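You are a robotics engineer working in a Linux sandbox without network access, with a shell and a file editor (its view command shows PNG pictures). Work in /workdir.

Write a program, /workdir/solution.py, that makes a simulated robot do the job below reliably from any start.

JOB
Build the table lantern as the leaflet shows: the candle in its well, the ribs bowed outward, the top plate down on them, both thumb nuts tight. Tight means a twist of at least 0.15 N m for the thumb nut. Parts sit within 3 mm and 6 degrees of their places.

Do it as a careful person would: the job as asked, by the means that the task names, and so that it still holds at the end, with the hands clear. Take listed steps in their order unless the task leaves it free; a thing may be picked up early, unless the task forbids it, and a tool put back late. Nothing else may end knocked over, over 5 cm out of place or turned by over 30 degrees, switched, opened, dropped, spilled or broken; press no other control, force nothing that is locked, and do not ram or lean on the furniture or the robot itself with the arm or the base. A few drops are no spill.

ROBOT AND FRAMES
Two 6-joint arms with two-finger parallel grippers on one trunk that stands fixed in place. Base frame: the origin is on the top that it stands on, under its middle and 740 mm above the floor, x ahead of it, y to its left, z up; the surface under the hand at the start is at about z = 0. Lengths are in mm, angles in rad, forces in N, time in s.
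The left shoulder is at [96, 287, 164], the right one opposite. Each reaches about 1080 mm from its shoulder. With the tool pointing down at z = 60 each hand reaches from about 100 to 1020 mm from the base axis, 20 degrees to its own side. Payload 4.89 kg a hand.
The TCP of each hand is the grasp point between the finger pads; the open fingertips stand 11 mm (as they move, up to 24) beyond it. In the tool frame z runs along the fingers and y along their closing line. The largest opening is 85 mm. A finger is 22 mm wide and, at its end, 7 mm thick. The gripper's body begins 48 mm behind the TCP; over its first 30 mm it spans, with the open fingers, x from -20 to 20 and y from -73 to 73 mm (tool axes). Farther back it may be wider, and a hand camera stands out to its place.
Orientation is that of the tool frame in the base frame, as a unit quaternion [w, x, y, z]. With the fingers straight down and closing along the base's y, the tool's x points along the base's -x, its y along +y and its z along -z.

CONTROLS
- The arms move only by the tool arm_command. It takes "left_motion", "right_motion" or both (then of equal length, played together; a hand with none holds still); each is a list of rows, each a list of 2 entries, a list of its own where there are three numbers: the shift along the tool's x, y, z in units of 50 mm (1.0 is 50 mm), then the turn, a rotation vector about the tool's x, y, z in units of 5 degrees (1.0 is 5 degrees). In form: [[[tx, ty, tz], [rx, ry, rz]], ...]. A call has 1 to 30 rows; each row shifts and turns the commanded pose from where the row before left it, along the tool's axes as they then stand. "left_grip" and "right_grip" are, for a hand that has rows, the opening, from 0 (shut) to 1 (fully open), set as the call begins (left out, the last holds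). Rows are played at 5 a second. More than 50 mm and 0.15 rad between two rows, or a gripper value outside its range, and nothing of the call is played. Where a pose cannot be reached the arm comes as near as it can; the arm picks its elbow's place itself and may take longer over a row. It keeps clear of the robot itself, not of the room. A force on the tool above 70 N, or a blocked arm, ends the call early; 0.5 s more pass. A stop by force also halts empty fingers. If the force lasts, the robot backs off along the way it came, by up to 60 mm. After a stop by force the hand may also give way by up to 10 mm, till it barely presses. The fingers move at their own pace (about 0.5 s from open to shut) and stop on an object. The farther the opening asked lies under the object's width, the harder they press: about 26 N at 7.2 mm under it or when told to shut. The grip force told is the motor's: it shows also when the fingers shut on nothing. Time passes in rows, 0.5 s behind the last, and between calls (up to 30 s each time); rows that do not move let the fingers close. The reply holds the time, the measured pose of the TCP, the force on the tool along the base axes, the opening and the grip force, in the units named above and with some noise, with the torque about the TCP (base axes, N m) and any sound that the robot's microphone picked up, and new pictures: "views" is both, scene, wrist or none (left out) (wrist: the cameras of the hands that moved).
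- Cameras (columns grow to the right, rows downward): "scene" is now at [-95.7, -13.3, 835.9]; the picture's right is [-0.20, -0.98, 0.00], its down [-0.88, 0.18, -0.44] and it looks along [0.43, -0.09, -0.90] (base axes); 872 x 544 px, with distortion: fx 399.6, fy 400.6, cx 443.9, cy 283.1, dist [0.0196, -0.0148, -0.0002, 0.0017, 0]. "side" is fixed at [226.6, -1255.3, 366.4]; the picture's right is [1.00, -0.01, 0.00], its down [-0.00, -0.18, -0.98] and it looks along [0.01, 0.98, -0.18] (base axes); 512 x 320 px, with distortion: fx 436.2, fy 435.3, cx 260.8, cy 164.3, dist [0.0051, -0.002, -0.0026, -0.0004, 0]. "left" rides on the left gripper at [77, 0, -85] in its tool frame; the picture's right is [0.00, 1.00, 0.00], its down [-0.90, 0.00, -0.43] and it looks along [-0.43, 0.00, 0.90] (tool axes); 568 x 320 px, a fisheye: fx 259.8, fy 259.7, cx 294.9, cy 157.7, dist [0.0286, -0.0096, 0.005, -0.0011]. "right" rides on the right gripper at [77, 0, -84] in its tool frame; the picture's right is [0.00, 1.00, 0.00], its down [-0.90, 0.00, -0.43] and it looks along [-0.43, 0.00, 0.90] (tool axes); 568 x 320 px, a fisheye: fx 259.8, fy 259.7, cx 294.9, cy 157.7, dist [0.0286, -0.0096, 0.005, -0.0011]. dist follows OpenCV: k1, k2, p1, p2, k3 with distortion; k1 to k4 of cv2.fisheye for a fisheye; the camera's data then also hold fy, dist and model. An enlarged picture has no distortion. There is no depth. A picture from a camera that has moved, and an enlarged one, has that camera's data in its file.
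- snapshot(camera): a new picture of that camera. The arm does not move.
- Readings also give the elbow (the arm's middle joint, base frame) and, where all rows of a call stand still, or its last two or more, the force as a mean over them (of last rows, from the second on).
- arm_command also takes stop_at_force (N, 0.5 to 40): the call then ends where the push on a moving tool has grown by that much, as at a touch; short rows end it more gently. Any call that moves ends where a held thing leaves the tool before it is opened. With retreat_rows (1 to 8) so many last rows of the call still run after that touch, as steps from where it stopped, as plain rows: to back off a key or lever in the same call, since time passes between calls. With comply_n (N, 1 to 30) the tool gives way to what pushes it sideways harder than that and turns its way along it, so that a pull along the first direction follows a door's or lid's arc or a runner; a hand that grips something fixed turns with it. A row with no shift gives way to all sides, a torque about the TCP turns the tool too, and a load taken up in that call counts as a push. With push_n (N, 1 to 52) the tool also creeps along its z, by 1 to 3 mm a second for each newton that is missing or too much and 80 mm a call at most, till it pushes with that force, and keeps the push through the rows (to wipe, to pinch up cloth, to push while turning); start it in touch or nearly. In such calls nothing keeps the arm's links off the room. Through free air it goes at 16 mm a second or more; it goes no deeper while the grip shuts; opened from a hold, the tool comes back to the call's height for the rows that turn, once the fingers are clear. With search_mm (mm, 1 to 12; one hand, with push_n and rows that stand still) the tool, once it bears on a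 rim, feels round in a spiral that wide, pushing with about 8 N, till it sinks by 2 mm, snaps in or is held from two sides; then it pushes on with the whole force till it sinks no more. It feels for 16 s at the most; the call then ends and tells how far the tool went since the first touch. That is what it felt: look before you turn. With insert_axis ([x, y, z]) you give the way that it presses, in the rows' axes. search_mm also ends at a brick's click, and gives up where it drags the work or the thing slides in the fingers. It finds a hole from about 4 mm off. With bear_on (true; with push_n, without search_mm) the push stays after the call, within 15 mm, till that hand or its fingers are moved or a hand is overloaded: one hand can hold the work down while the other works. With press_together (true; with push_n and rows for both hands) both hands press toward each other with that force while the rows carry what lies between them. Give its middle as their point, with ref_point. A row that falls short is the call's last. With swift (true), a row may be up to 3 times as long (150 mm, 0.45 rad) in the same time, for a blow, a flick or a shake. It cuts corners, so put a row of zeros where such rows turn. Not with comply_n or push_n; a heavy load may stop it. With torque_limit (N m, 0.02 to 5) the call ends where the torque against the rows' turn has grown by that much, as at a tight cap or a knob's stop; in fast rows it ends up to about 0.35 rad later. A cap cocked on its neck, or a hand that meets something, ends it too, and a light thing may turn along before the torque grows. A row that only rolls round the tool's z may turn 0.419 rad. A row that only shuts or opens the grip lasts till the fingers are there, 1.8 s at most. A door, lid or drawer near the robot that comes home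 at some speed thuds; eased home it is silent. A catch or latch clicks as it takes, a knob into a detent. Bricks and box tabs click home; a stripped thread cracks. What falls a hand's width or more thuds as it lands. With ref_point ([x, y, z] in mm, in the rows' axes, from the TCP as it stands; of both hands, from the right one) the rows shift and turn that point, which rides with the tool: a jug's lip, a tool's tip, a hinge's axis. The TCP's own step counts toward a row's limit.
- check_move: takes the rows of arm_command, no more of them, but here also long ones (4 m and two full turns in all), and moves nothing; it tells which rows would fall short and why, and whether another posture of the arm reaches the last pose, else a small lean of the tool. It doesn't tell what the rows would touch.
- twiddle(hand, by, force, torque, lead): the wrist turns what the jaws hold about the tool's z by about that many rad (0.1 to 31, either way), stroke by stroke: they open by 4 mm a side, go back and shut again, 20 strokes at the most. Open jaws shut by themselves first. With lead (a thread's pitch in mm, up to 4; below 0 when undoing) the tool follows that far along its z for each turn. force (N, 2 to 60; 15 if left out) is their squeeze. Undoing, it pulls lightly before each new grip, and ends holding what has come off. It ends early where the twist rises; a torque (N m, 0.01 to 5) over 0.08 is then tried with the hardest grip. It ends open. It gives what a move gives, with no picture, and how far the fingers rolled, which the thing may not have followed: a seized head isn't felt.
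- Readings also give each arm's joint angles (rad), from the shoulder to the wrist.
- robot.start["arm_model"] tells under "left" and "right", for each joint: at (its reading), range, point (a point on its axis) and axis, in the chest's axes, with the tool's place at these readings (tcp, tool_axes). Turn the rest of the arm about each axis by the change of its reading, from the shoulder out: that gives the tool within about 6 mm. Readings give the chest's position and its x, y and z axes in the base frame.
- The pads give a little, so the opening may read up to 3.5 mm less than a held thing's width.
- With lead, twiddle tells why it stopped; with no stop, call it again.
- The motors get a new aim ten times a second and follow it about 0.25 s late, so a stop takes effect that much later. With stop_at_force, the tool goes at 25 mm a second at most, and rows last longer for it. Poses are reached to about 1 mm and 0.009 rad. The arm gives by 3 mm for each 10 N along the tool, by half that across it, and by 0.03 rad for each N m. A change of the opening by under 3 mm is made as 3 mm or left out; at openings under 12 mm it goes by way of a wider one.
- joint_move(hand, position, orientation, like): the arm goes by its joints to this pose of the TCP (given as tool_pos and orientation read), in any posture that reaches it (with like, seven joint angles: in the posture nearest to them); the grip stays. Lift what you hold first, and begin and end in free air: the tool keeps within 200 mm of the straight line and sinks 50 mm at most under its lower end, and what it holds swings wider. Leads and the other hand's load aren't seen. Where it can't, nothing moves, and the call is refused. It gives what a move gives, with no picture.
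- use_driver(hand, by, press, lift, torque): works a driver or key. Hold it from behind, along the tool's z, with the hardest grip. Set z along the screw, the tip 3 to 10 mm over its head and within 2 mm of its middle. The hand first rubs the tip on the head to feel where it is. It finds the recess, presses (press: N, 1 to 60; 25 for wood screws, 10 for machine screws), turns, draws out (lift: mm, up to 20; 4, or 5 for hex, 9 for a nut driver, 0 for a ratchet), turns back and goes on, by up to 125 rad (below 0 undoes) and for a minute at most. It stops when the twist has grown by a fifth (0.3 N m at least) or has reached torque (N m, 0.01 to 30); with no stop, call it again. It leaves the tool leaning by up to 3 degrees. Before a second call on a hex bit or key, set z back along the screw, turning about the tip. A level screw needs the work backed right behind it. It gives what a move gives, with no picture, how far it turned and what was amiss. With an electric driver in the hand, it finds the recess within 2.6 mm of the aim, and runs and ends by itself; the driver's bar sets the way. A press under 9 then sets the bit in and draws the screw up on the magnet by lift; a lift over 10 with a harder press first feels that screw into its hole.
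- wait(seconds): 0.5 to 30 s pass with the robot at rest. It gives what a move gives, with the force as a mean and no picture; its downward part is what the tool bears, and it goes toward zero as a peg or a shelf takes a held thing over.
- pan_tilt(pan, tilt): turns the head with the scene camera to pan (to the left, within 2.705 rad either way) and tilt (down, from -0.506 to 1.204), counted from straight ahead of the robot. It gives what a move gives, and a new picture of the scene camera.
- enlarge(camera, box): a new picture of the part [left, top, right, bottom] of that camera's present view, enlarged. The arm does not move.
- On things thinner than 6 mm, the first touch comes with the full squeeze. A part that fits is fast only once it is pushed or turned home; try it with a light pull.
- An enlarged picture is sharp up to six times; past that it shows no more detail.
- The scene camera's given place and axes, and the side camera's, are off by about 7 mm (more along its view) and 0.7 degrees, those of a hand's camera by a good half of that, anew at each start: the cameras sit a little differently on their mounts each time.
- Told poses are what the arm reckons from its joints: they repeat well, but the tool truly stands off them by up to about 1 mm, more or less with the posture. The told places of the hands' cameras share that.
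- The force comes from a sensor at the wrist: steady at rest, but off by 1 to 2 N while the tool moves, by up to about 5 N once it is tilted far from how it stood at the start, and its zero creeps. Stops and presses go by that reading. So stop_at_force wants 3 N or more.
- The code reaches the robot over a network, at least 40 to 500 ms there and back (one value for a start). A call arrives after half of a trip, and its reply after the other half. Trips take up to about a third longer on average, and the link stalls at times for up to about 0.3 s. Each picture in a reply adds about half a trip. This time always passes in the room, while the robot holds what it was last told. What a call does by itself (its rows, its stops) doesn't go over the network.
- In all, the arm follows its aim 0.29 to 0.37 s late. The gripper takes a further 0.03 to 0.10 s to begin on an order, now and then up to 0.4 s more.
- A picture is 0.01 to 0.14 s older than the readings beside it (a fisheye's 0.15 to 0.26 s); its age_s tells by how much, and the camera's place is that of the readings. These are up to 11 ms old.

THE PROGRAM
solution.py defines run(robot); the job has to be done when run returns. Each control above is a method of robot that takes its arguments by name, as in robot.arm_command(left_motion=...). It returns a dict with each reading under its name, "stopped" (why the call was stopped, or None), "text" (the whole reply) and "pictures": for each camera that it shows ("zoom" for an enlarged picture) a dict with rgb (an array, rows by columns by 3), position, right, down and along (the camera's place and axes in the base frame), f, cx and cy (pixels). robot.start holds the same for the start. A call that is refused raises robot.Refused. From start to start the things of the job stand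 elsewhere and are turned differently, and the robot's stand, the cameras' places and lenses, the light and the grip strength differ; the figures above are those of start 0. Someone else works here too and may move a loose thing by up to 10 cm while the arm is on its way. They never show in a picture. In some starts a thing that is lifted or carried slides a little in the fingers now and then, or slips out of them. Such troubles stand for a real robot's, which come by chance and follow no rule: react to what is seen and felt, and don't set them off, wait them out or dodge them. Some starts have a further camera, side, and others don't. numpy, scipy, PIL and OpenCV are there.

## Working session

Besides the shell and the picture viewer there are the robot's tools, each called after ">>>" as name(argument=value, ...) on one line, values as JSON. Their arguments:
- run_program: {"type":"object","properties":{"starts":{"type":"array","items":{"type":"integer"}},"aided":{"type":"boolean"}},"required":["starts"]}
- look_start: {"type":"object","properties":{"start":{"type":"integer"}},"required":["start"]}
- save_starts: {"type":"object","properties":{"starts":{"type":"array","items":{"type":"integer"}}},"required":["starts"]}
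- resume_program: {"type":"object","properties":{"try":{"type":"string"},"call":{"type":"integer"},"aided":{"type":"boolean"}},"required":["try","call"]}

Start 0 reads:
clock: 0.0
left_tool_pos: [539.6, 410.3, 302.4]
left_orientation: [0.0, 0.0, 1.0, 0.0]
left_ft_force: [0.0, 0.0, 0.0]
left_wrist_torque: [0.0, 0.0, 0.0]
left_width: 85.2
left_gripper_force: 0.0
left_joint angles: [-0.264, -0.068, 0.0, 1.751, 1.681, 1.571, -0.262]
left_elbow: [34.0, 405.9, 588.0]
right_tool_pos: [546.5, -126.6, 270.9]
right_orientation: [0.0, 0.001, 1.0, 0.0]
right_ft_force: [0.0, 0.0, 0.0]
right_wrist_torque: [0.0, 0.0, 0.0]
right_width: 85.2
right_gripper_force: 0.0
right_joint angles: [0.305, 0.159, 0.0, 1.593, 1.751, 1.571, 0.305]
right_elbow: [122.1, -392.9, 584.0]
chest position: [0.1, -0.1, 164.1]
chest axes: [[1.0, -0.0002, 0.0], [0.0002, 1.0, 0.0], [0.0, 0.0, 1.0]]
head pan, tilt: [-0.204, 1.115]
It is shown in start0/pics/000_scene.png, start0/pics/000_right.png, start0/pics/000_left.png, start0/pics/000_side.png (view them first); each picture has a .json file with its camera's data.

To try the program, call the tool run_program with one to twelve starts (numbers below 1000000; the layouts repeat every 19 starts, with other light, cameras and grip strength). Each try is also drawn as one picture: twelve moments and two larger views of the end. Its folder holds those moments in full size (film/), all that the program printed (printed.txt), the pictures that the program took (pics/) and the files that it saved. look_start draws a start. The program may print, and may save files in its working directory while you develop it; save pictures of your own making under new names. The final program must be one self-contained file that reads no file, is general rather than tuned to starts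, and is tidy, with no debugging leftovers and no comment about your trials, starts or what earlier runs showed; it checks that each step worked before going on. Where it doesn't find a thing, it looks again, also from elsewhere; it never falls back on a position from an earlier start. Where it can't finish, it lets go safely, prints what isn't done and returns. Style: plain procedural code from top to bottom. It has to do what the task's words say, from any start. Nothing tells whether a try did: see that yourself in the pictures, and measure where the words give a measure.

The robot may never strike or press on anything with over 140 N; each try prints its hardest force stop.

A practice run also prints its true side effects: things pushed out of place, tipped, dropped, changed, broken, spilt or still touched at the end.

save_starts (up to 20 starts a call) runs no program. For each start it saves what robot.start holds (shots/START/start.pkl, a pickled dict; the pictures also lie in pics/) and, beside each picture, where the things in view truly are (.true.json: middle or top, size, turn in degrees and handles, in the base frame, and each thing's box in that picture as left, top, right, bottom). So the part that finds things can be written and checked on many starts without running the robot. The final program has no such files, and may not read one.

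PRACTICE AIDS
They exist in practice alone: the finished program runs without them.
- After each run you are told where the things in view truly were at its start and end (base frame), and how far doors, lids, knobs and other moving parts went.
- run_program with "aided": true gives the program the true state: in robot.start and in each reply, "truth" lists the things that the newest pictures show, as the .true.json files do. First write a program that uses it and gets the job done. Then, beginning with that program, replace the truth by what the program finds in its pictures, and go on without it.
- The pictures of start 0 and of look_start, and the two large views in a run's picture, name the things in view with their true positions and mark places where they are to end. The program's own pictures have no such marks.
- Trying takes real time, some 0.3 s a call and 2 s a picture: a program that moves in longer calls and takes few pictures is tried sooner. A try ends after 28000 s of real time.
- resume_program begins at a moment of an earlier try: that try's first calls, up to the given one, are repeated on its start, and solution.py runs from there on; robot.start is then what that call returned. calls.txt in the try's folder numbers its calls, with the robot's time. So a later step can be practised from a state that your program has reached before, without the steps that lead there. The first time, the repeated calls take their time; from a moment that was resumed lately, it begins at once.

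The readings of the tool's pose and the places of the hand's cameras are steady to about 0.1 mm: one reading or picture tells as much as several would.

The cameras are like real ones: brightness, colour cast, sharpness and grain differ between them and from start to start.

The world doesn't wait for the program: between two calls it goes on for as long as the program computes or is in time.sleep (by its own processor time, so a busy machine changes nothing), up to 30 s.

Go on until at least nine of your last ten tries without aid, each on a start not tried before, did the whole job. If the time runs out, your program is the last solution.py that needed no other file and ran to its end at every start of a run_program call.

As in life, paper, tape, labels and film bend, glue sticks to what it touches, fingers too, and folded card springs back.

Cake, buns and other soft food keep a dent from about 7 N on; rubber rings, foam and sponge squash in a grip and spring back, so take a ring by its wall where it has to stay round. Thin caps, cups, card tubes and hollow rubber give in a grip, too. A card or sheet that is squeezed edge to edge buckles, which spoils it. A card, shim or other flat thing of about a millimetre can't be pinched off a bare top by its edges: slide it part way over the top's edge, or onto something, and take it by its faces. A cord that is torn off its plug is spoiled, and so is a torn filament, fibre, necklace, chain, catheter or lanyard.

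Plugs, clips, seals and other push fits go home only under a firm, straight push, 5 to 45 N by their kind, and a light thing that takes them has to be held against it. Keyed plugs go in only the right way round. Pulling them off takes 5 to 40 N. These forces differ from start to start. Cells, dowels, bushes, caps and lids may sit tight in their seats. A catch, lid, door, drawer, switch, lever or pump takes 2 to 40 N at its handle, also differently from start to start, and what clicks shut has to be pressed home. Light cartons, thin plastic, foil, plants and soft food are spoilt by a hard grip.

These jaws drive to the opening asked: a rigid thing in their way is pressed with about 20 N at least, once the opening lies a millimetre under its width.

```bash
cd /workdir; ls -laR . | head -50; cat start0/pics/*.json; nproc; free -g; python3 -V
```

```text
.:
total 16
drwxr-xr-x  4 agent agent 4096 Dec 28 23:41 .
drwxr-xr-x 22 root  root  4096 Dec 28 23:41 ..
drwxr-xr-x  2 agent agent 4096 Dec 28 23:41 pics
drwxr-xr-x  3 agent agent 4096 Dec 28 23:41 start0

./pics:
total 8
drwxr-xr-x 2 agent agent 4096 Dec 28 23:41 .
drwxr-xr-x 4 agent agent 4096 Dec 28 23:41 ..

./start0:
total 12
drwxr-xr-x 3 agent agent 4096 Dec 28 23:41 .
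drwxr-xr-x 4 agent agent 4096 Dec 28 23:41 ..
drwxr-xr-x 2 agent agent 4096 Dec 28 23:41 pics

./start0/pics:
total 1444
drwxr-xr-x 2 agent agent   4096 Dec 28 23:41 .
drwxr-xr-x 3 agent agent   4096 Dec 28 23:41 ..
-rw-r--r-- 1 agent agent    264 Jan  1  1970 000_left.json
-rw-r--r-- 1 agent agent 223176 Jan  1  1970 000_left.png
-rw-r--r-- 1 agent agent    270 Jan  1  1970 000_right.json
-rw-r--r-- 1 agent agent 315508 Jan  1  1970 000_right.png
-rw-r--r-- 1 agent agent    275 Jan  1  1970 000_scene.json
-rw-r--r-- 1 agent agent 637670 Jan  1  1970 000_scene.png
-rw-r--r-- 1 agent agent    276 Jan  1  1970 000_side.json
-rw-r--r-- 1 agent agent 267613 Jan  1  1970 000_side.png
{"position": [463.1, 410.2, 386.6], "right": [-0.0023, 1.0, -0.0], "down": [0.9032, 0.002, 0.4292], "along": [0.4292, 0.001, -0.9032], "f": 259.8, "cx": 294.9, "cy": 157.7, "fy": 259.7, "dist": [0.0286, -0.0096, 0.005, -0.0011], "model": "fisheye", "age_s": 0.219}{"position": [469.9, -125.8, 356.3], "right": [-0.0006, 1.0, -0.0001], "down": [0.9033, 0.0006, 0.4289], "along": [0.4289, 0.0001, -0.9033], "f": 259.8, "cx": 294.9, "cy": 157.7, "fy": 259.7, "dist": [0.0286, -0.0096, 0.005, -0.0011], "model": "fisheye", "age_s": 0.189}{"position": [-95.7, -13.3, 835.9], "right": [-0.2033, -0.9791, 0.0], "down": [-0.8791, 0.1825, -0.4404], "along": [0.4312, -0.0895, -0.8978], "f": 399.6, "cx": 443.9, "cy": 283.1, "fy": 400.6, "dist": [0.0196, -0.0148, -0.0002, 0.0017, 0], "model": "radial", "age_s": 0.024}{"position": [226.6, -1255.3, 366.4], "right": [0.9999, -0.0149, 0.0], "down": [-0.0026, -0.1757, -0.9844], "along": [0.0147, 0.9843, -0.1758], "f": 436.2, "cx": 260.8, "cy": 164.3, "fy": 435.3, "dist": [0.0051, -0.002, -0.0026, -0.0004, 0], "model": "radial", "age_s": 0.067}2
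               total        used        free      shared  buff/cache   available
Mem:               3           0           3           0           0           3
Swap:              0           0           0
Python 3.13.15
```

View /workdir/start0/pics/000_scene.png

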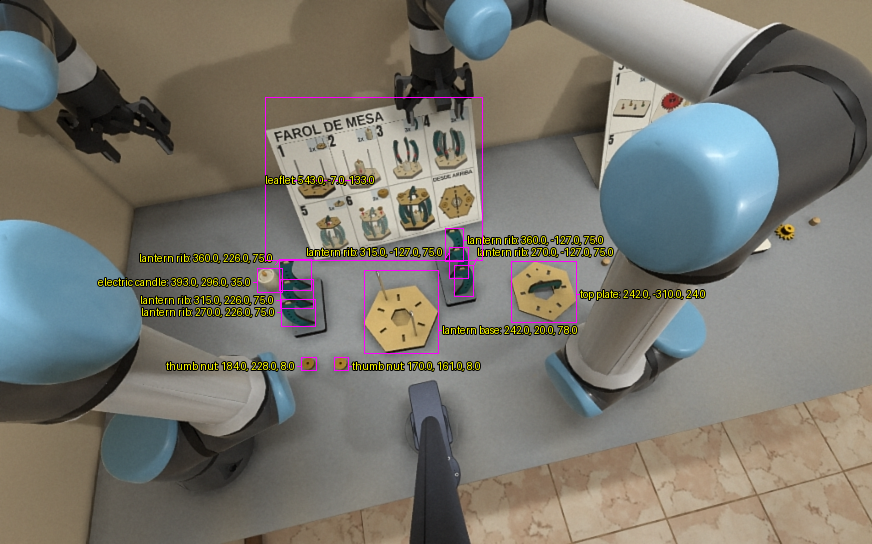

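View /workdir/start0/pics/000_right.png

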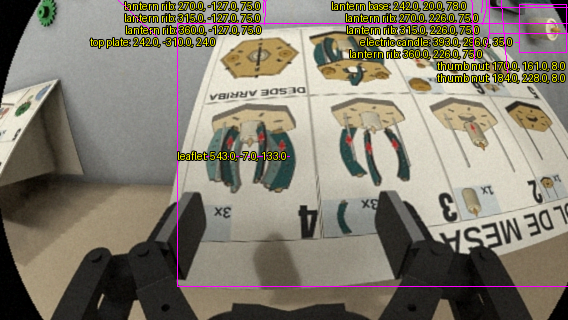

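View /workdir/start0/pics/000_left.png

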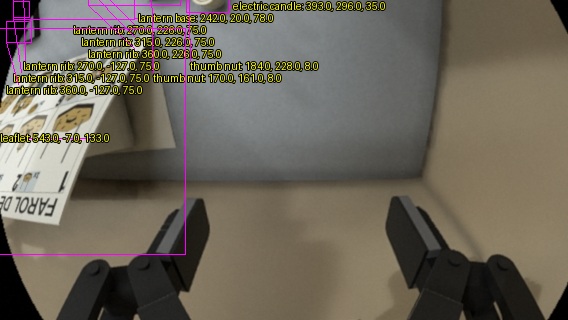

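View /workdir/start0/pics/000_side.png

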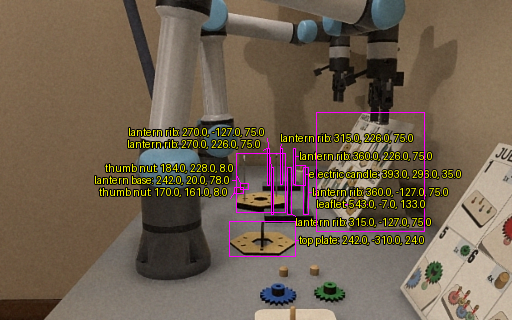

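>>> save_starts(starts=[0,1,2,3,4,5,6,7,8,9,10,11,12,13,14,15,16,17,18])

```text
shots/0: start.pkl, pics/000_scene.true.json, pics/000_right.true.json, pics/000_left.true.json, pics/000_side.true.json
shots/1: start.pkl, pics/000_scene.true.json, pics/000_right.true.json, pics/000_left.true.json, pics/000_side.true.json
shots/2: start.pkl, pics/000_scene.true.json, pics/000_right.true.json, pics/000_left.true.json, pics/000_side.true.json
shots/3: start.pkl, pics/000_scene.true.json, pics/000_right.true.json, pics/000_left.true.json, pics/000_side.true.json
shots/4: start.pkl, pics/000_scene.true.json, pics/000_right.true.json, pics/000_left.true.json, pics/000_side.true.json
shots/5: start.pkl, pics/000_scene.true.json, pics/000_right.true.json, pics/000_left.true.json, pics/000_side.true.json
shots/6: start.pkl, pics/000_scene.true.json, pics/000_right.true.json, pics/000_left.true.json, pics/000_side.true.json
shots/7: start.pkl, pics/000_scene.true.json, pics/000_right.true.json, pics/000_left.true.json, pics/000_side.true.json
shots/8: start.pkl, pics/000_scene.true.json, pics/000_right.true.json, pics/000_left.true.json, pics/000_side.true.json
shots/9: start.pkl, pics/000_scene.true.json, pics/000_right.true.json, pics/000_left.true.json, pics/000_side.true.json
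shots/10: start.pkl, pics/000_scene.true.json, pics/000_right.true.json, pics/000_left.true.json, pics/000_side.true.json
shots/11: start.pkl, pics/000_scene.true.json, pics/000_right.true.json, pics/000_left.true.json, pics/000_side.true.json
shots/12: start.pkl, pics/000_scene.true.json, pics/000_right.true.json, pics/000_left.true.json, pics/000_side.true.json
shots/13: start.pkl, pics/000_scene.true.json, pics/000_right.true.json, pics/000_left.true.json, pics/000_side.true.json
shots/14: start.pkl, pics/000_scene.true.json, pics/000_right.true.json, pics/000_left.true.json, pics/000_side.true.json
shots/15: start.pkl, pics/000_scene.true.json, pics/000_right.true.json, pics/000_left.true.json, pics/000_side.true.json
shots/16: start.pkl, pics/000_scene.true.json, pics/000_right.true.json, pics/000_left.true.json, pics/000_side.true.json
shots/17: start.pkl, pics/000_scene.true.json, pics/000_right.true.json, pics/000_left.true.json, pics/000_side.true.json
shots/18: start.pkl, pics/000_scene.true.json, pics/000_right.true.json, pics/000_left.true.json, pics/000_side.true.json
```

```bash
cd /workdir; ls -R shots/0; for f in shots/0/pics/*scene*.true.json; do cat $f; done; pip list 2>/dev/null
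```

```text
shots/0:
pics
start.pkl

shots/0/pics:
000_left.json
000_left.png
000_left.true.json
000_right.json
000_right.png
000_right.true.json
000_scene.json
000_scene.png
000_scene.true.json
000_side.json
000_side.png
000_side.true.json
{"time_s": 0.0, "things": [{"name": "lantern base", "centre": [242.0, 20.0, 78.0], "size": [164.0, 142.0, 156.0], "yaw": -153.0, "tilt": 0, "foot_top_z": [0.0, 156.0], "box": [364, 270, 438, 353]}, {"name": "electric candle", "centre": [393.0, 296.0, 35.0], "size": [38.0, 38.0, 69.0], "yaw": 33.0, "tilt": 0, "foot_top_z": [0.0, 69.0], "box": [257, 268, 282, 292]}, {"name": "lantern rib", "centre": [270.0, 226.0, 75.0], "size": [41.0, 6.0, 137.0], "yaw": 90.0, "tilt": 0, "foot_top_z": [7.0, 144.0], "box": [281, 299, 315, 326]}, {"name": "lantern rib", "centre": [315.0, 226.0, 75.0], "size": [41.0, 6.0, 137.0], "yaw": 90.0, "tilt": 0, "foot_top_z": [7.0, 144.0], "box": [280, 279, 313, 308]}, {"name": "lantern rib", "centre": [360.0, 226.0, 75.0], "size": [41.0, 6.0, 137.0], "yaw": 90.0, "tilt": 0, "foot_top_z": [7.0, 144.0], "box": [279, 259, 311, 290]}, {"name": "lantern rib", "centre": [270.0, -127.0, 75.0], "size": [41.0, 6.0, 137.0], "yaw": -90.0, "tilt": 0, "foot_top_z": [7.0, 144.0], "box": [454, 265, 473, 296]}, {"name": "lantern rib", "centre": [315.0, -127.0, 75.0], "size": [41.0, 6.0, 137.0], "yaw": -90.0, "tilt": 0, "foot_top_z": [7.0, 144.0], "box": [449, 247, 468, 278]}, {"name": "lantern rib", "centre": [360.0, -127.0, 75.0], "size": [41.0, 6.0, 137.0], "yaw": -90.0, "tilt": 0, "foot_top_z": [7.0, 144.0], "box": [445, 228, 463, 261]}, {"name": "top plate", "centre": [242.0, -310.0, 24.0], "size": [152.0, 132.0, 48.0], "yaw": 177.0, "tilt": 0, "foot_top_z": [0.0, 48.0], "box": [511, 261, 576, 322]}, {"name": "thumb nut", "centre":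 [170.0, 161.0, 8.0], "size": [26.0, 26.0, 15.0], "yaw": -126.0, "tilt": 0, "foot_top_z": [0.0, 15.0], "box": [334, 357, 348, 370]}, {"name": "thumb nut", "centre": [184.0, 228.0, 8.0], "size": [26.0, 26.0, 15.0], "yaw": -90.0, "tilt": 0, "foot_top_z": [0.0, 15.0], "box": [301, 357, 316, 370]}, {"name": "leaflet", "centre": [543.0, -7.0, 133.0], "size": [420.0, 193.0, 265.0], "yaw": -87.0, "tilt": 0, "foot_top_z": [0.0, 265.0], "box": [265, 97, 482, 260]}]}
```

```bash
cd /workdir; python3 -c "
import pickle, json
s=pickle.load(open('shots/0/start.pkl','rb'))
for k,v in s.items():
    if k=='pictures':
        for c,p in v.items(): print(c,{a:(b if a!='rgb' else b.shape) for a,b in p.items()})
    else: print(k,v)
for i in range(19):
    t=json.load(open(f'shots/{i}/pics/000_scene.true.json'))
    s=pickle.load(open(f'shots/{i}/start.pkl','rb'))
    print('---',i, s['left_tool_pos'], s['right_tool_pos'], s['pictures']['scene']['position'], s.get('head pan, tilt'))
    for x in t['things']: print('  ',x['name'],x['centre'],x['size'],x['yaw'],x['tilt'])
"; python3 -c "import numpy, scipy, cv2, PIL; print(numpy.__version__, scipy.__version__, cv2.__version__, PIL.__version__)"
```

```text
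stopped None
text clock: 0.0
left_tool_pos: [539.6, 410.3, 302.4]
left_orientation: [0.0, 0.0, 1.0, 0.0]
left_ft_force: [0.0, 0.0, 0.0]
left_wrist_torque: [0.0, 0.0, 0.0]
left_width: 85.2
left_gripper_force: 0.0
left_joint angles: [-0.264, -0.068, 0.0, 1.751, 1.681, 1.571, -0.262]
left_elbow: [34.0, 405.9, 588.0]
right_tool_pos: [546.5, -126.6, 270.9]
right_orientation: [0.0, 0.001, 1.0, 0.0]
right_ft_force: [0.0, 0.0, 0.0]
right_wrist_torque: [0.0, 0.0, 0.0]
right_width: 85.2
right_gripper_force: 0.0
right_joint angles: [0.305, 0.159, 0.0, 1.593, 1.751, 1.571, 0.305]
right_elbow: [122.1, -392.9, 584.0]
chest position: [0.1, -0.1, 164.1]
chest axes: [[1.0, -0.0002, 0.0], [0.0002, 1.0, 0.0], [0.0, 0.0, 1.0]]
head pan, tilt: [-0.204, 1.115]
clock 0.0
left_tool_pos [539.6, 410.3, 302.4]
left_orientation [0.0, 0.0, 1.0, 0.0]
left_ft_force [0.0, 0.0, 0.0]
left_wrist_torque [0.0, 0.0, 0.0]
left_width 85.2
left_gripper_force 0.0
left_joint angles [-0.264, -0.068, 0.0, 1.751, 1.681, 1.571, -0.262]
left_elbow [34.0, 405.9, 588.0]
right_tool_pos [546.5, -126.6, 270.9]
right_orientation [0.0, 0.001, 1.0, 0.0]
right_ft_force [0.0, 0.0, 0.0]
right_wrist_torque [0.0, 0.0, 0.0]
right_width 85.2
right_gripper_force 0.0
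right_joint angles [0.305, 0.159, 0.0, 1.593, 1.751, 1.571, 0.305]
right_elbow [122.1, -392.9, 584.0]
chest position [0.1, -0.1, 164.1]
chest axes [[1.0, -0.0002, 0.0], [0.0002, 1.0, 0.0], [0.0, 0.0, 1.0]]
head pan, tilt [-0.204, 1.115]
scene {'position': array([-95.7, -13.3, 835.9]), 'right': array([-0.2033, -0.9791,  0.    ]), 'down': array([-0.8791,  0.1825, -0.4404]), 'along': array([ 0.4312, -0.0895, -0.8978]), 'f': 399.6, 'cx': 443.9, 'cy': 283.1, 'fy': 400.6, 'dist': array([ 0.0196, -0.0148, -0.0002,  0.0017,  0.    ]), 'model': 'radial', 'age_s': 0.024, 'rgb': (544, 872, 3)}
right {'position': array([ 469.9, -125.8,  356.3]), 'right': array([-6.e-04,  1.e+00, -1.e-04]), 'down': array([9.033e-01, 6.000e-04, 4.289e-01]), 'along': array([ 4.289e-01,  1.000e-04, -9.033e-01]), 'f': 259.8, 'cx': 294.9, 'cy': 157.7, 'fy': 259.7, 'dist': array([ 0.0286, -0.0096,  0.005 , -0.0011]), 'model': 'fisheye', 'age_s': 0.189, 'rgb': (320, 568, 3)}
left {'position': array([463.1, 410.2, 386.6]), 'right': array([-0.0023,  1.    , -0.    ]), 'down': array([0.9032, 0.002 , 0.4292]), 'along': array([ 0.4292,  0.001 , -0.9032]), 'f': 259.8, 'cx': 294.9, 'cy': 157.7, 'fy': 259.7, 'dist': array([ 0.0286, -0.0096,  0.005 , -0.0011]), 'model': 'fisheye', 'age_s': 0.219, 'rgb': (320, 568, 3)}
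side {'position': array([  226.6, -1255.3,   366.4]), 'right': array([ 0.9999, -0.0149,  0.    ]), 'down': array([-0.0026, -0.1757, -0.9844]), 'along': array([ 0.0147,  0.9843, -0.1758]), 'f': 436.2, 'cx': 260.8, 'cy': 164.3, 'fy': 435.3, 'dist': array([ 0.0051, -0.002 , -0.0026, -0.0004,  0.    ]), 'model': 'radial', 'age_s': 0.067, 'rgb': (320, 512, 3)}
arm_model {'left': {'at': [-0.26302, -0.06754, 0.0, 1.74987, 1.68162, 1.57097, -0.26232], 'range': [[-2.96706, 2.96706], [-1.65806, 1.95477], [0.0, 0.0], [0.03491, 2.86234], [-1.15192, 4.76475], [-2.96706, 2.96706], [-3.05433, 3.05433]], 'point': [[60.0, 420.0, 0.0], [95.9, 286.7, 0.0], [95.9, 286.7, 0.0], [34.1, 405.8, 424.1], [410.3, 507.1, 380.4], [443.3, 384.4, 380.4], [539.8, 410.4, 280.4]], 'axis': [[0.0, 0.0, -1.0], [-0.26, 0.9656, 0.0], [0.0, 0.0, 0.0], [-0.26, 0.9656, 0.0], [0.26, -0.9656, 0.0], [0.9656, 0.26, -0.0008], [0.0008, 0.0001, 1.0]], 'slides': [False, False, False, False, False, False, False], 'tcp': [539.7, 410.4, 138.3], 'tool_axes': [[-1.0, -0.0006, 0.0008], [-0.0006, 1.0, -0.0001], [-0.0008, -0.0001, -1.0]]}, 'right': {'at': [0.30491, 0.15813, 0.0, 1.59401, 1.75126, 1.57097, 0.30561], 'range': [[-2.96706, 2.96706], [-1.65806, 1.95477], [0.0, 0.0], [0.03491, 2.86234], [-1.15192, 4.76475], [-2.96706, 2.96706], [-3.05433, 3.05433]], 'point': [[60.0, -420.0, 0.0], [18.6, -288.4, 0.0], [18.6, -288.4, 0.0], [121.7, -393.2, 419.7], [489.5, -277.5, 349.0], [451.4, -156.3, 349.0], [546.7, -126.3, 249.0]], 'axis': [[0.0, 0.0, 1.0], [-0.3003, 0.9539, 0.0], [0.0, 0.0, 0.0], [-0.3003, 0.9539, 0.0], [0.3003, -0.9539, 0.0], [-0.9539, -0.3003, 0.0009], [-0.0008, -0.0004, -1.0]], 'slides': [False, False, False, False, False, False, False], 'tcp': [546.6, -126.4, 106.9], 'tool_axes': [[-1.0, 0.0007, 0.0008], [0.0007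, 1.0, -0.0004], [-0.0008, -0.0004, -1.0]]}}
--- 0 [539.6, 410.3, 302.4] [546.5, -126.6, 270.9] [-95.7 -13.3 835.9] [-0.204, 1.115]
   lantern base [242.0, 20.0, 78.0] [164.0, 142.0, 156.0] -153.0 0
   electric candle [393.0, 296.0, 35.0] [38.0, 38.0, 69.0] 33.0 0
   lantern rib [270.0, 226.0, 75.0] [41.0, 6.0, 137.0] 90.0 0
   lantern rib [315.0, 226.0, 75.0] [41.0, 6.0, 137.0] 90.0 0
   lantern rib [360.0, 226.0, 75.0] [41.0, 6.0, 137.0] 90.0 0
   lantern rib [270.0, -127.0, 75.0] [41.0, 6.0, 137.0] -90.0 0
   lantern rib [315.0, -127.0, 75.0] [41.0, 6.0, 137.0] -90.0 0
   lantern rib [360.0, -127.0, 75.0] [41.0, 6.0, 137.0] -90.0 0
   top plate [242.0, -310.0, 24.0] [152.0, 132.0, 48.0] 177.0 0
   thumb nut [170.0, 161.0, 8.0] [26.0, 26.0, 15.0] -126.0 0
   thumb nut [184.0, 228.0, 8.0] [26.0, 26.0, 15.0] -90.0 0
   leaflet [543.0, -7.0, 133.0] [420.0, 193.0, 265.0] -87.0 0
--- 1 [649.1, 438.9, 269.2] [553.9, -88.0, 277.1] [ 104.3   52.1 1124.2] None
   lantern base [253.0, 64.0, 78.0] [164.0, 142.0, 156.0] -133.0 0
   electric candle [449.0, 237.0, 35.0] [38.0, 38.0, 69.0] 85.0 0
   lantern rib [320.0, 226.0, 75.0] [41.0, 6.0, 137.0] 90.0 0
   lantern rib [365.0, 226.0, 75.0] [41.0, 6.0, 137.0] 90.0 0
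   lantern rib [410.0, 226.0, 75.0] [41.0, 6.0, 137.0] 90.0 0
   lantern rib [320.0, -127.0, 75.0] [41.0, 6.0, 137.0] -90.0 0
   lantern rib [365.0, -127.0, 75.0] [41.0, 6.0, 137.0] -90.0 0
   lantern rib [410.0, -127.0, 75.0] [41.0, 6.0, 137.0] -90.0 0
   top plate [262.0, -285.0, 24.0] [152.0, 132.0, 48.0] 76.0 0
   thumb nut [431.0, 361.0, 8.0] [26.0, 26.0, 15.0] -83.0 0
   thumb nut [202.0, 225.0, 8.0] [26.0, 26.0, 15.0] 94.0 0
   leaflet [587.0, -25.0, 133.0] [420.0, 193.0, 265.0] -79.0 0
--- 2 [280.7, 658.0, 297.8] [653.5, -282.1, 272.0] [ 415.   545.2 1132.7] None
   lantern base [265.0, 156.0, 78.0] [164.0, 142.0, 156.0] -17.0 0
   electric candle [462.0, 222.0, 35.0] [38.0, 38.0, 69.0] 6.0 0
   lantern rib [320.0, 327.0, 75.0] [41.0, 6.0, 137.0] 90.0 0
   lantern rib [365.0, 327.0, 75.0] [41.0, 6.0, 137.0] 90.0 0
   lantern rib [410.0, 327.0, 75.0] [41.0, 6.0, 137.0] 90.0 0
   lantern rib [320.0, -27.0, 75.0] [41.0, 6.0, 137.0] -90.0 0
   lantern rib [365.0, -27.0, 75.0] [41.0, 6.0, 137.0] -90.0 0
   lantern rib [410.0, -27.0, 75.0] [41.0, 6.0, 137.0] -90.0 0
   top plate [488.0, -180.0, 24.0] [152.0, 132.0, 48.0] 10.0 0
   thumb nut [490.0, 320.0, 8.0] [26.0, 26.0, 15.0] 140.0 0
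   thumb nut [310.0, 469.0, 8.0] [26.0, 26.0, 15.0] -127.0 0
   axle cap [390.0, -370.0, 9.0] [17.0, 17.0, 17.0] -90.0 0
   green gear [405.0, -455.0, 10.0] [54.0, 54.0, 20.0] 180.0 0
   leaflet [629.0, -650.0, 133.0] [420.0, 193.0, 265.0] -90.0 0
   axle cap [330.0, -375.0, 9.0] [17.0, 17.0, 17.0] -90.0 0
--- 3 [525.4, 345.4, 343.4] [555.9, -75.6, 274.4] [  21.   131.7 1021.3] None
   lantern base [356.0, 98.0, 78.0] [164.0, 142.0, 156.0] 14.0 0
   electric candle [494.0, 271.0, 35.0] [38.0, 38.0, 69.0] -176.0 0
   lantern rib [320.0, 226.0, 75.0] [41.0, 6.0, 137.0] 90.0 0
   lantern rib [365.0, 226.0, 75.0] [41.0, 6.0, 137.0] 90.0 0
   lantern rib [410.0, 226.0, 75.0] [41.0, 6.0, 137.0] 90.0 0
   lantern rib [320.0, -127.0, 75.0] [41.0, 6.0, 137.0] -90.0 0
   lantern rib [365.0, -127.0, 75.0] [41.0, 6.0, 137.0] -90.0 0
   lantern rib [410.0, -127.0, 75.0] [41.0, 6.0, 137.0] -90.0 0
   top plate [408.0, -316.0, 24.0] [152.0, 132.0, 48.0] 160.0 0
   thumb nut [188.0, 57.0, 8.0] [26.0, 26.0, 15.0] -177.0 0
   thumb nut [187.0, 238.0, 8.0] [26.0, 26.0, 15.0] -62.0 0
   leaflet [575.0, 8.0, 133.0] [420.0, 193.0, 265.0] -93.0 0
--- 4 [298.4, 369.2, 277.7] [513.3, -281.9, 271.9] [ 131.6  -31.7 1135.6] None
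   lantern base [162.0, 113.0, 78.0] [164.0, 142.0, 156.0] -175.0 0
   electric candle [162.0, 271.0, 35.0] [38.0, 38.0, 69.0] -66.0 0
   lantern rib [220.0, 327.0, 75.0] [41.0, 6.0, 137.0] 90.0 0
   lantern rib [265.0, 327.0, 75.0] [41.0, 6.0, 137.0] 90.0 0
   lantern rib [310.0, 327.0, 75.0] [41.0, 6.0, 137.0] 90.0 0
   lantern rib [220.0, -27.0, 75.0] [41.0, 6.0, 137.0] -90.0 0
   lantern rib [265.0, -27.0, 75.0] [41.0, 6.0, 137.0] -90.0 0
   lantern rib [310.0, -27.0, 75.0] [41.0, 6.0, 137.0] -90.0 0
   top plate [353.0, -237.0, 24.0] [152.0, 132.0, 48.0] 137.0 0
   thumb nut [234.0, 535.0, 8.0] [26.0, 26.0, 15.0] -165.0 0
   thumb nut [245.0, 249.0, 8.0] [26.0, 26.0, 15.0] -176.0 0
   axle cap [290.0, -370.0, 9.0] [17.0, 17.0, 17.0] -90.0 0
   green gear [305.0, -455.0, 10.0] [54.0, 54.0, 20.0] 180.0 0
   leaflet [521.0, 109.0, 133.0] [420.0, 193.0, 265.0] -92.0 0
   axle cap [230.0, -375.0, 9.0] [17.0, 17.0, 17.0] -90.0 0
   leaflet [529.0, -650.0, 133.0] [420.0, 193.0, 265.0] -90.0 0
--- 5 [525.7, 307.3, 343.2] [552.7, -95.0, 326.9] [2.0000e-01 1.6690e+02 1.0661e+03] None
   lantern base [343.0, 22.0, 78.0] [164.0, 142.0, 156.0] 152.0 0
   electric candle [390.0, 298.0, 35.0] [38.0, 38.0, 69.0] 110.0 0
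   lantern rib [270.0, 227.0, 75.0] [41.0, 6.0, 137.0] 90.0 0
   lantern rib [315.0, 227.0, 75.0] [41.0, 6.0, 137.0] 90.0 0
   lantern rib [360.0, 227.0, 75.0] [41.0, 6.0, 137.0] 90.0 0
   lantern rib [270.0, -127.0, 75.0] [41.0, 6.0, 137.0] -90.0 0
   lantern rib [315.0, -127.0, 75.0] [41.0, 6.0, 137.0] -90.0 0
   lantern rib [360.0, -127.0, 75.0] [41.0, 6.0, 137.0] -90.0 0
   top plate [374.0, -328.0, 24.0] [152.0, 132.0, 48.0] -134.0 0
   thumb nut [319.0, 170.0, 8.0] [26.0, 26.0, 15.0] -82.0 0
   thumb nut [347.0, 439.0, 8.0] [26.0, 26.0, 15.0] -5.0 0
   leaflet [579.0, 50.0, 133.0] [420.0, 193.0, 265.0] -90.0 0
--- 6 [455.3, 492.4, 245.0] [513.2, -282.5, 271.8] [-93.6   7.6 836.9] [0.113, 1.1]
   lantern base [312.0, 120.0, 78.0] [164.0, 142.0, 156.0] 97.0 0
   electric candle [260.0, 454.0, 35.0] [38.0, 38.0, 69.0] -115.0 0
   lantern rib [220.0, 327.0, 75.0] [41.0, 6.0, 137.0] 90.0 0
   lantern rib [265.0, 327.0, 75.0] [41.0, 6.0, 137.0] 90.0 0
   lantern rib [310.0, 327.0, 75.0] [41.0, 6.0, 137.0] 90.0 0
   lantern rib [220.0, -27.0, 75.0] [41.0, 6.0, 137.0] -90.0 0
   lantern rib [265.0, -27.0, 75.0] [41.0, 6.0, 137.0] -90.0 0
   lantern rib [310.0, -27.0, 75.0] [41.0, 6.0, 137.0] -90.0 0
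   top plate [265.0, -173.0, 24.0] [152.0, 132.0, 48.0] 103.0 0
   thumb nut [331.0, 246.0, 8.0] [26.0, 26.0, 15.0] -46.0 0
   thumb nut [404.0, 446.0, 8.0] [26.0, 26.0, 15.0] -11.0 0
   axle cap [290.0, -370.0, 9.0] [17.0, 17.0, 17.0] -90.0 0
   green gear [305.0, -455.0, 10.0] [54.0, 54.0, 20.0] 180.0 0
   axle cap [230.0, -375.0, 9.0] [17.0, 17.0, 17.0] -90.0 0
   leaflet [529.0, -650.0, 133.0] [420.0, 193.0, 265.0] -90.0 0
   leaflet [513.0, 103.0, 133.0] [420.0, 193.0, 265.0] -92.0 0
--- 7 [594.0, 328.2, 273.9] [533.7, -171.9, 282.7] [ 198.5 -190.2 1115.8] None
   lantern base [272.0, 78.0, 78.0] [164.0, 142.0, 156.0] -34.0 0
   electric candle [563.0, 390.0, 35.0] [38.0, 38.0, 69.0] -177.0 0
   lantern rib [320.0, 227.0, 75.0] [41.0, 6.0, 137.0] 90.0 0
   lantern rib [365.0, 227.0, 75.0] [41.0, 6.0, 137.0] 90.0 0
   lantern rib [410.0, 227.0, 75.0] [41.0, 6.0, 137.0] 90.0 0
   lantern rib [320.0, -127.0, 75.0] [41.0, 6.0, 137.0] -90.0 0
   lantern rib [365.0, -127.0, 75.0] [41.0, 6.0, 137.0] -90.0 0
   lantern rib [410.0, -127.0, 75.0] [41.0, 6.0, 137.0] -90.0 0
   top plate [464.0, -337.0, 24.0] [152.0, 132.0, 48.0] -52.0 0
   thumb nut [358.0, 322.0, 8.0] [26.0, 26.0, 15.0] 111.0 0
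   thumb nut [420.0, 329.0, 8.0] [26.0, 26.0, 15.0] 50.0 0
   leaflet [605.0, 57.0, 133.0] [420.0, 193.0, 265.0] -87.0 0
   axle cap [390.0, -470.0, 9.0] [17.0, 17.0, 17.0] -90.0 0
--- 8 [513.1, 225.5, 293.7] [631.8, -299.2, 319.9] [  76.7  277.7 1079.7] None
   lantern base [302.0, -25.0, 78.0] [164.0, 142.0, 156.0] 148.0 0
   electric candle [359.0, 257.0, 35.0] [38.0, 38.0, 69.0] 26.0 0
   lantern rib [320.0, 176.0, 75.0] [41.0, 6.0, 137.0] 90.0 0
   lantern rib [365.0, 176.0, 75.0] [41.0, 6.0, 137.0] 90.0 0
   lantern rib [410.0, 176.0, 75.0] [41.0, 6.0, 137.0] 90.0 0
   lantern rib [320.0, -177.0, 75.0] [41.0, 6.0, 137.0] -90.0 0
   lantern rib [365.0, -177.0, 75.0] [41.0, 6.0, 137.0] -90.0 0
   lantern rib [410.0, -177.0, 75.0] [41.0, 6.0, 137.0] -90.0 0
   top plate [197.0, -254.0, 24.0] [152.0, 132.0, 48.0] -28.0 0
   thumb nut [327.0, 427.0, 8.0] [26.0, 26.0, 15.0] -133.0 0
   thumb nut [447.0, 79.0, 8.0] [26.0, 26.0, 15.0] 111.0 0
   leaflet [618.0, 3.0, 133.0] [420.0, 193.0, 265.0] -90.0 0
--- 9 [528.9, 304.8, 337.9] [562.4, -271.6, 323.7] [-95.4  -6.5 835.2] [-0.099, 1.124]
   lantern base [218.0, 33.0, 78.0] [164.0, 142.0, 156.0] -132.0 0
   electric candle [383.0, 308.0, 35.0] [38.0, 38.0, 69.0] -84.0 0
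   lantern rib [220.0, 176.0, 75.0] [41.0, 6.0, 137.0] 90.0 0
   lantern rib [265.0, 176.0, 75.0] [41.0, 6.0, 137.0] 90.0 0
   lantern rib [310.0, 176.0, 75.0] [41.0, 6.0, 137.0] 90.0 0
   lantern rib [220.0, -177.0, 75.0] [41.0, 6.0, 137.0] -90.0 0
   lantern rib [265.0, -177.0, 75.0] [41.0, 6.0, 137.0] -90.0 0
   lantern rib [310.0, -177.0, 75.0] [41.0, 6.0, 137.0] -90.0 0
   top plate [415.0, -368.0, 24.0] [152.0, 132.0, 48.0] -145.0 0
   thumb nut [304.0, 306.0, 8.0] [26.0, 26.0, 15.0] -115.0 0
   thumb nut [102.0, 194.0, 8.0] [26.0, 26.0, 15.0] -179.0 0
   leaflet [482.0, -3.0, 133.0] [420.0, 193.0, 265.0] -95.0 0
--- 10 [467.5, 448.2, 267.3] [653.4, -281.9, 267.6] [  88.5  205.8 1072.9] None
   lantern base [312.0, 136.0, 78.0] [164.0, 142.0, 156.0] -127.0 0
   electric candle [163.0, 310.0, 35.0] [38.0, 38.0, 69.0] -127.0 0
   lantern rib [320.0, 277.0, 75.0] [41.0, 6.0, 137.0] 90.0 0
   lantern rib [365.0, 277.0, 75.0] [41.0, 6.0, 137.0] 90.0 0
   lantern rib [410.0, 277.0, 75.0] [41.0, 6.0, 137.0] 90.0 0
   lantern rib [320.0, -77.0, 75.0] [41.0, 6.0, 137.0] -90.0 0
   lantern rib [365.0, -77.0, 75.0] [41.0, 6.0, 137.0] -90.0 0
   lantern rib [410.0, -77.0, 75.0] [41.0, 6.0, 137.0] -90.0 0
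   top plate [492.0, -260.0, 24.0] [152.0, 132.0, 48.0] -54.0 0
   thumb nut [450.0, 325.0, 8.0] [26.0, 26.0, 15.0] -39.0 0
   thumb nut [476.0, 460.0, 8.0] [26.0, 26.0, 15.0] 116.0 0
   axle cap [390.0, -420.0, 9.0] [17.0, 17.0, 17.0] -90.0 0
   leaflet [631.0, 116.0, 133.0] [420.0, 193.0, 265.0] -89.0 0
   green gear [405.0, -505.0, 10.0] [54.0, 54.0, 20.0] 180.0 0
   axle cap [330.0, -425.0, 9.0] [17.0, 17.0, 17.0] -90.0 0
--- 11 [606.2, 190.4, 307.0] [519.7, -211.4, 272.9] [-92.   -3.5 838. ] [-0.052, 1.082]
   lantern base [267.0, -38.0, 78.0] [164.0, 142.0, 156.0] -178.0 0
   electric candle [369.0, 345.0, 35.0] [38.0, 38.0, 69.0] -168.0 0
   lantern rib [320.0, 176.0, 75.0] [41.0, 6.0, 137.0] 90.0 0
   lantern rib [365.0, 176.0, 75.0] [41.0, 6.0, 137.0] 90.0 0
   lantern rib [410.0, 176.0, 75.0] [41.0, 6.0, 137.0] 90.0 0
   lantern rib [320.0, -177.0, 75.0] [41.0, 6.0, 137.0] -90.0 0
   lantern rib [365.0, -177.0, 75.0] [41.0, 6.0, 137.0] -90.0 0
   lantern rib [410.0, -177.0, 75.0] [41.0, 6.0, 137.0] -90.0 0
   top plate [419.0, -396.0, 24.0] [152.0, 132.0, 48.0] 21.0 0
   thumb nut [224.0, 262.0, 8.0] [26.0, 26.0, 15.0] -121.0 0
   thumb nut [473.0, 289.0, 8.0] [26.0, 26.0, 15.0] -146.0 0
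   leaflet [572.0, 11.0, 133.0] [420.0, 193.0, 265.0] -98.0 0
   axle cap [390.0, -520.0, 9.0] [17.0, 17.0, 17.0] -90.0 0
--- 12 [515.7, 222.8, 317.1] [545.4, -131.6, 297.8] [  80.2   36.  1044. ] None
   lantern base [362.0, 39.0, 78.0] [164.0, 142.0, 156.0] 77.0 0
   electric candle [402.0, 328.0, 35.0] [38.0, 38.0, 69.0] -179.0 0
   lantern rib [320.0, 176.0, 75.0] [41.0, 6.0, 137.0] 90.0 0
   lantern rib [365.0, 176.0, 75.0] [41.0, 6.0, 137.0] 90.0 0
   lantern rib [410.0, 176.0, 75.0] [41.0, 6.0, 137.0] 90.0 0
   lantern rib [320.0, -177.0, 75.0] [41.0, 6.0, 137.0] -90.0 0
   lantern rib [365.0, -177.0, 75.0] [41.0, 6.0, 137.0] -90.0 0
   lantern rib [410.0, -177.0, 75.0] [41.0, 6.0, 137.0] -90.0 0
   top plate [423.0, -343.0, 24.0] [152.0, 132.0, 48.0] -175.0 0
   thumb nut [371.0, 268.0, 8.0] [26.0, 26.0, 15.0] -74.0 0
   thumb nut [124.0, 280.0, 8.0] [26.0, 26.0, 15.0] 96.0 0
   leaflet [609.0, 71.0, 133.0] [420.0, 193.0, 265.0] -95.0 0
--- 13 [606.8, 121.5, 289.7] [471.0, -304.3, 282.7] [  22.7 -169.4 1001.5] None
   lantern base [354.0, -83.0, 78.0] [164.0, 142.0, 156.0] 119.0 0
   electric candle [383.0, 262.0, 35.0] [38.0, 38.0, 69.0] -64.0 0
   lantern rib [270.0, 127.0, 75.0] [41.0, 6.0, 137.0] 90.0 0
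   lantern rib [315.0, 127.0, 75.0] [41.0, 6.0, 137.0] 90.0 0
   lantern rib [360.0, 127.0, 75.0] [41.0, 6.0, 137.0] 90.0 0
   lantern rib [270.0, -227.0, 75.0] [41.0, 6.0, 137.0] -90.0 0
   lantern rib [315.0, -227.0, 75.0] [41.0, 6.0, 137.0] -90.0 0
   lantern rib [360.0, -227.0, 75.0] [41.0, 6.0, 137.0] -90.0 0
   top plate [290.0, -418.0, 24.0] [152.0, 132.0, 48.0] -25.0 0
   thumb nut [192.0, 227.0, 8.0] [26.0, 26.0, 15.0] 146.0 0
   thumb nut [335.0, 58.0, 8.0] [26.0, 26.0, 15.0] -155.0 0
   leaflet [579.0, -50.0, 133.0] [420.0, 193.0, 265.0] -90.0 0
   axle cap [340.0, -570.0, 9.0] [17.0, 17.0, 17.0] -90.0 0
   axle cap [280.0, -575.0, 9.0] [17.0, 17.0, 17.0] -90.0 0
--- 14 [281.0, 382.9, 282.1] [512.9, -281.7, 271.6] [-97.5   9.3 833.8] [0.148, 1.147]
   lantern base [211.0, 127.0, 78.0] [164.0, 142.0, 156.0] 54.0 0
   electric candle [87.0, 276.0, 35.0] [38.0, 38.0, 69.0] -87.0 0
   lantern rib [220.0, 327.0, 75.0] [41.0, 6.0, 137.0] 90.0 0
   lantern rib [265.0, 327.0, 75.0] [41.0, 6.0, 137.0] 90.0 0
   lantern rib [310.0, 327.0, 75.0] [41.0, 6.0, 137.0] 90.0 0
   lantern rib [220.0, -27.0, 75.0] [41.0, 6.0, 137.0] -90.0 0
   lantern rib [265.0, -27.0, 75.0] [41.0, 6.0, 137.0] -90.0 0
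   lantern rib [310.0, -27.0, 75.0] [41.0, 6.0, 137.0] -90.0 0
   top plate [230.0, -170.0, 24.0] [152.0, 132.0, 48.0] -96.0 0
   thumb nut [151.0, 337.0, 8.0] [26.0, 26.0, 15.0] 15.0 0
   thumb nut [361.0, 351.0, 8.0] [26.0, 26.0, 15.0] -116.0 0
   axle cap [290.0, -370.0, 9.0] [17.0, 17.0, 17.0] -90.0 0
   green gear [305.0, -455.0, 10.0] [54.0, 54.0, 20.0] 180.0 0
   leaflet [529.0, 150.0, 133.0] [420.0, 193.0, 265.0] -90.0 0
   axle cap [230.0, -375.0, 9.0] [17.0, 17.0, 17.0] -90.0 0
   leaflet [529.0, -650.0, 133.0] [420.0, 193.0, 265.0] -90.0 0
--- 15 [442.8, 453.8, 271.2] [652.8, -281.7, 270.7] [  94.5  183.3 1086.1] None
   lantern base [288.0, 65.0, 78.0] [164.0, 142.0, 156.0] -80.0 0
   electric candle [326.0, 463.0, 35.0] [38.0, 38.0, 69.0] -47.0 0
   lantern rib [320.0, 277.0, 75.0] [41.0, 6.0, 137.0] 90.0 0
   lantern rib [365.0, 277.0, 75.0] [41.0, 6.0, 137.0] 90.0 0
   lantern rib [410.0, 277.0, 75.0] [41.0, 6.0, 137.0] 90.0 0
   lantern rib [320.0, -77.0, 75.0] [41.0, 6.0, 137.0] -90.0 0
   lantern rib [365.0, -77.0, 75.0] [41.0, 6.0, 137.0] -90.0 0
   lantern rib [410.0, -77.0, 75.0] [41.0, 6.0, 137.0] -90.0 0
   top plate [299.0, -206.0, 24.0] [152.0, 132.0, 48.0] 99.0 0
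   thumb nut [216.0, 239.0, 8.0] [26.0, 26.0, 15.0] 119.0 0
   thumb nut [398.0, 333.0, 8.0] [26.0, 26.0, 15.0] -10.0 0
   leaflet [620.0, 45.0, 133.0] [420.0, 193.0, 265.0] -91.0 0
   axle cap [390.0, -420.0, 9.0] [17.0, 17.0, 17.0] -90.0 0
   green gear [405.0, -505.0, 10.0] [54.0, 54.0, 20.0] 180.0 0
   axle cap [330.0, -425.0, 9.0] [17.0, 17.0, 17.0] -90.0 0
--- 16 [407.7, 491.0, 274.5] [513.2, -282.0, 272.2] [ -19.3   19.6 1039.5] None
   lantern base [345.0, 123.0, 78.0] [164.0, 142.0, 156.0] 119.0 0
   electric candle [154.0, 214.0, 35.0] [38.0, 38.0, 69.0] 117.0 0
   lantern rib [270.0, 327.0, 75.0] [41.0, 6.0, 137.0] 90.0 0
   lantern rib [315.0, 327.0, 75.0] [41.0, 6.0, 137.0] 90.0 0
   lantern rib [360.0, 327.0, 75.0] [41.0, 6.0, 137.0] 90.0 0
   lantern rib [270.0, -27.0, 75.0] [41.0, 6.0, 137.0] -90.0 0
   lantern rib [315.0, -27.0, 75.0] [41.0, 6.0, 137.0] -90.0 0
   lantern rib [360.0, -27.0, 75.0] [41.0, 6.0, 137.0] -90.0 0
   top plate [337.0, -241.0, 24.0] [152.0, 132.0, 48.0] 71.0 0
   thumb nut [310.0, 399.0, 8.0] [26.0, 26.0, 15.0] 136.0 0
   thumb nut [364.0, 382.0, 8.0] [26.0, 26.0, 15.0] -104.0 0
   axle cap [340.0, -370.0, 9.0] [17.0, 17.0, 17.0] -90.0 0
   green gear [355.0, -455.0, 10.0] [54.0, 54.0, 20.0] 180.0 0
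   axle cap [280.0, -375.0, 9.0] [17.0, 17.0, 17.0] -90.0 0
   blue gear [265.0, -460.0, 10.0] [63.0, 63.0, 20.0] 110.0 0
   leaflet [581.0, 161.0, 133.0] [420.0, 193.0, 265.0] -91.0 0
--- 17 [585.8, 489.2, 244.3] [388.3, 14.4, 351.5] [ -15.2  -41.4 1104.6] None
   lantern base [207.0, 102.0, 78.0] [164.0, 142.0, 156.0] -168.0 0
   electric candle [276.0, 358.0, 35.0] [38.0, 38.0, 69.0] 29.0 0
   lantern rib [220.0, 226.0, 75.0] [41.0, 6.0, 137.0] 90.0 0
   lantern rib [265.0, 226.0, 75.0] [41.0, 6.0, 137.0] 90.0 0
   lantern rib [310.0, 226.0, 75.0] [41.0, 6.0, 137.0] 90.0 0
   lantern rib [220.0, -127.0, 75.0] [41.0, 6.0, 137.0] -90.0 0
   lantern rib [265.0, -127.0, 75.0] [41.0, 6.0, 137.0] -90.0 0
   lantern rib [310.0, -127.0, 75.0] [41.0, 6.0, 137.0] -90.0 0
   top plate [274.0, -270.0, 24.0] [152.0, 132.0, 48.0] 96.0 0
   thumb nut [67.0, 126.0, 8.0] [26.0, 26.0, 15.0] -50.0 0
   thumb nut [274.0, 432.0, 8.0] [26.0, 26.0, 15.0] -92.0 0
   leaflet [513.0, 69.0, 133.0] [420.0, 193.0, 265.0] -88.0 0
--- 18 [515.4, 221.4, 241.5] [557.4, -279.3, 281.3] [-98.6 -11.7 833.3] [-0.188, 1.154]
   lantern base [251.0, -22.0, 78.0] [164.0, 142.0, 156.0] -131.0 0
   electric candle [105.0, 166.0, 35.0] [38.0, 38.0, 69.0] -116.0 0
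   lantern rib [270.0, 176.0, 75.0] [41.0, 6.0, 137.0] 90.0 0
   lantern rib [315.0, 176.0, 75.0] [41.0, 6.0, 137.0] 90.0 0
   lantern rib [360.0, 176.0, 75.0] [41.0, 6.0, 137.0] 90.0 0
   lantern rib [270.0, -177.0, 75.0] [41.0, 6.0, 137.0] -90.0 0
   lantern rib [315.0, -177.0, 75.0] [41.0, 6.0, 137.0] -90.0 0
   lantern rib [360.0, -177.0, 75.0] [41.0, 6.0, 137.0] -90.0 0
   top plate [249.0, -379.0, 24.0] [152.0, 132.0, 48.0] -23.0 0
   thumb nut [313.0, 249.0, 8.0] [26.0, 26.0, 15.0] 160.0 0
   thumb nut [533.0, 270.0, 8.0] [26.0, 26.0, 15.0] 39.0 0
   leaflet [542.0, -4.0, 133.0] [420.0, 193.0, 265.0] -89.0 0
   axle cap [340.0, -520.0, 9.0] [17.0, 17.0, 17.0] -90.0 0
2.3.5 1.16.1 4.12.0 12.3.0
```

```bash
cd /workdir; mkdir -p tmp; python3 -c "
import cv2, numpy as np
for g in range(0,19,6):
    ims=[cv2.imread(f'shots/{i}/pics/000_scene.png') for i in range(g,min(g+6,19))]
    while len(ims)<6: ims.append(ims[0]*0)
    cv2.imwrite(f'tmp/m{g}.png',np.vstack([np.hstack(ims[j:j+2]) for j in (0,2,4)]))
"
```

```text
(no output)
```

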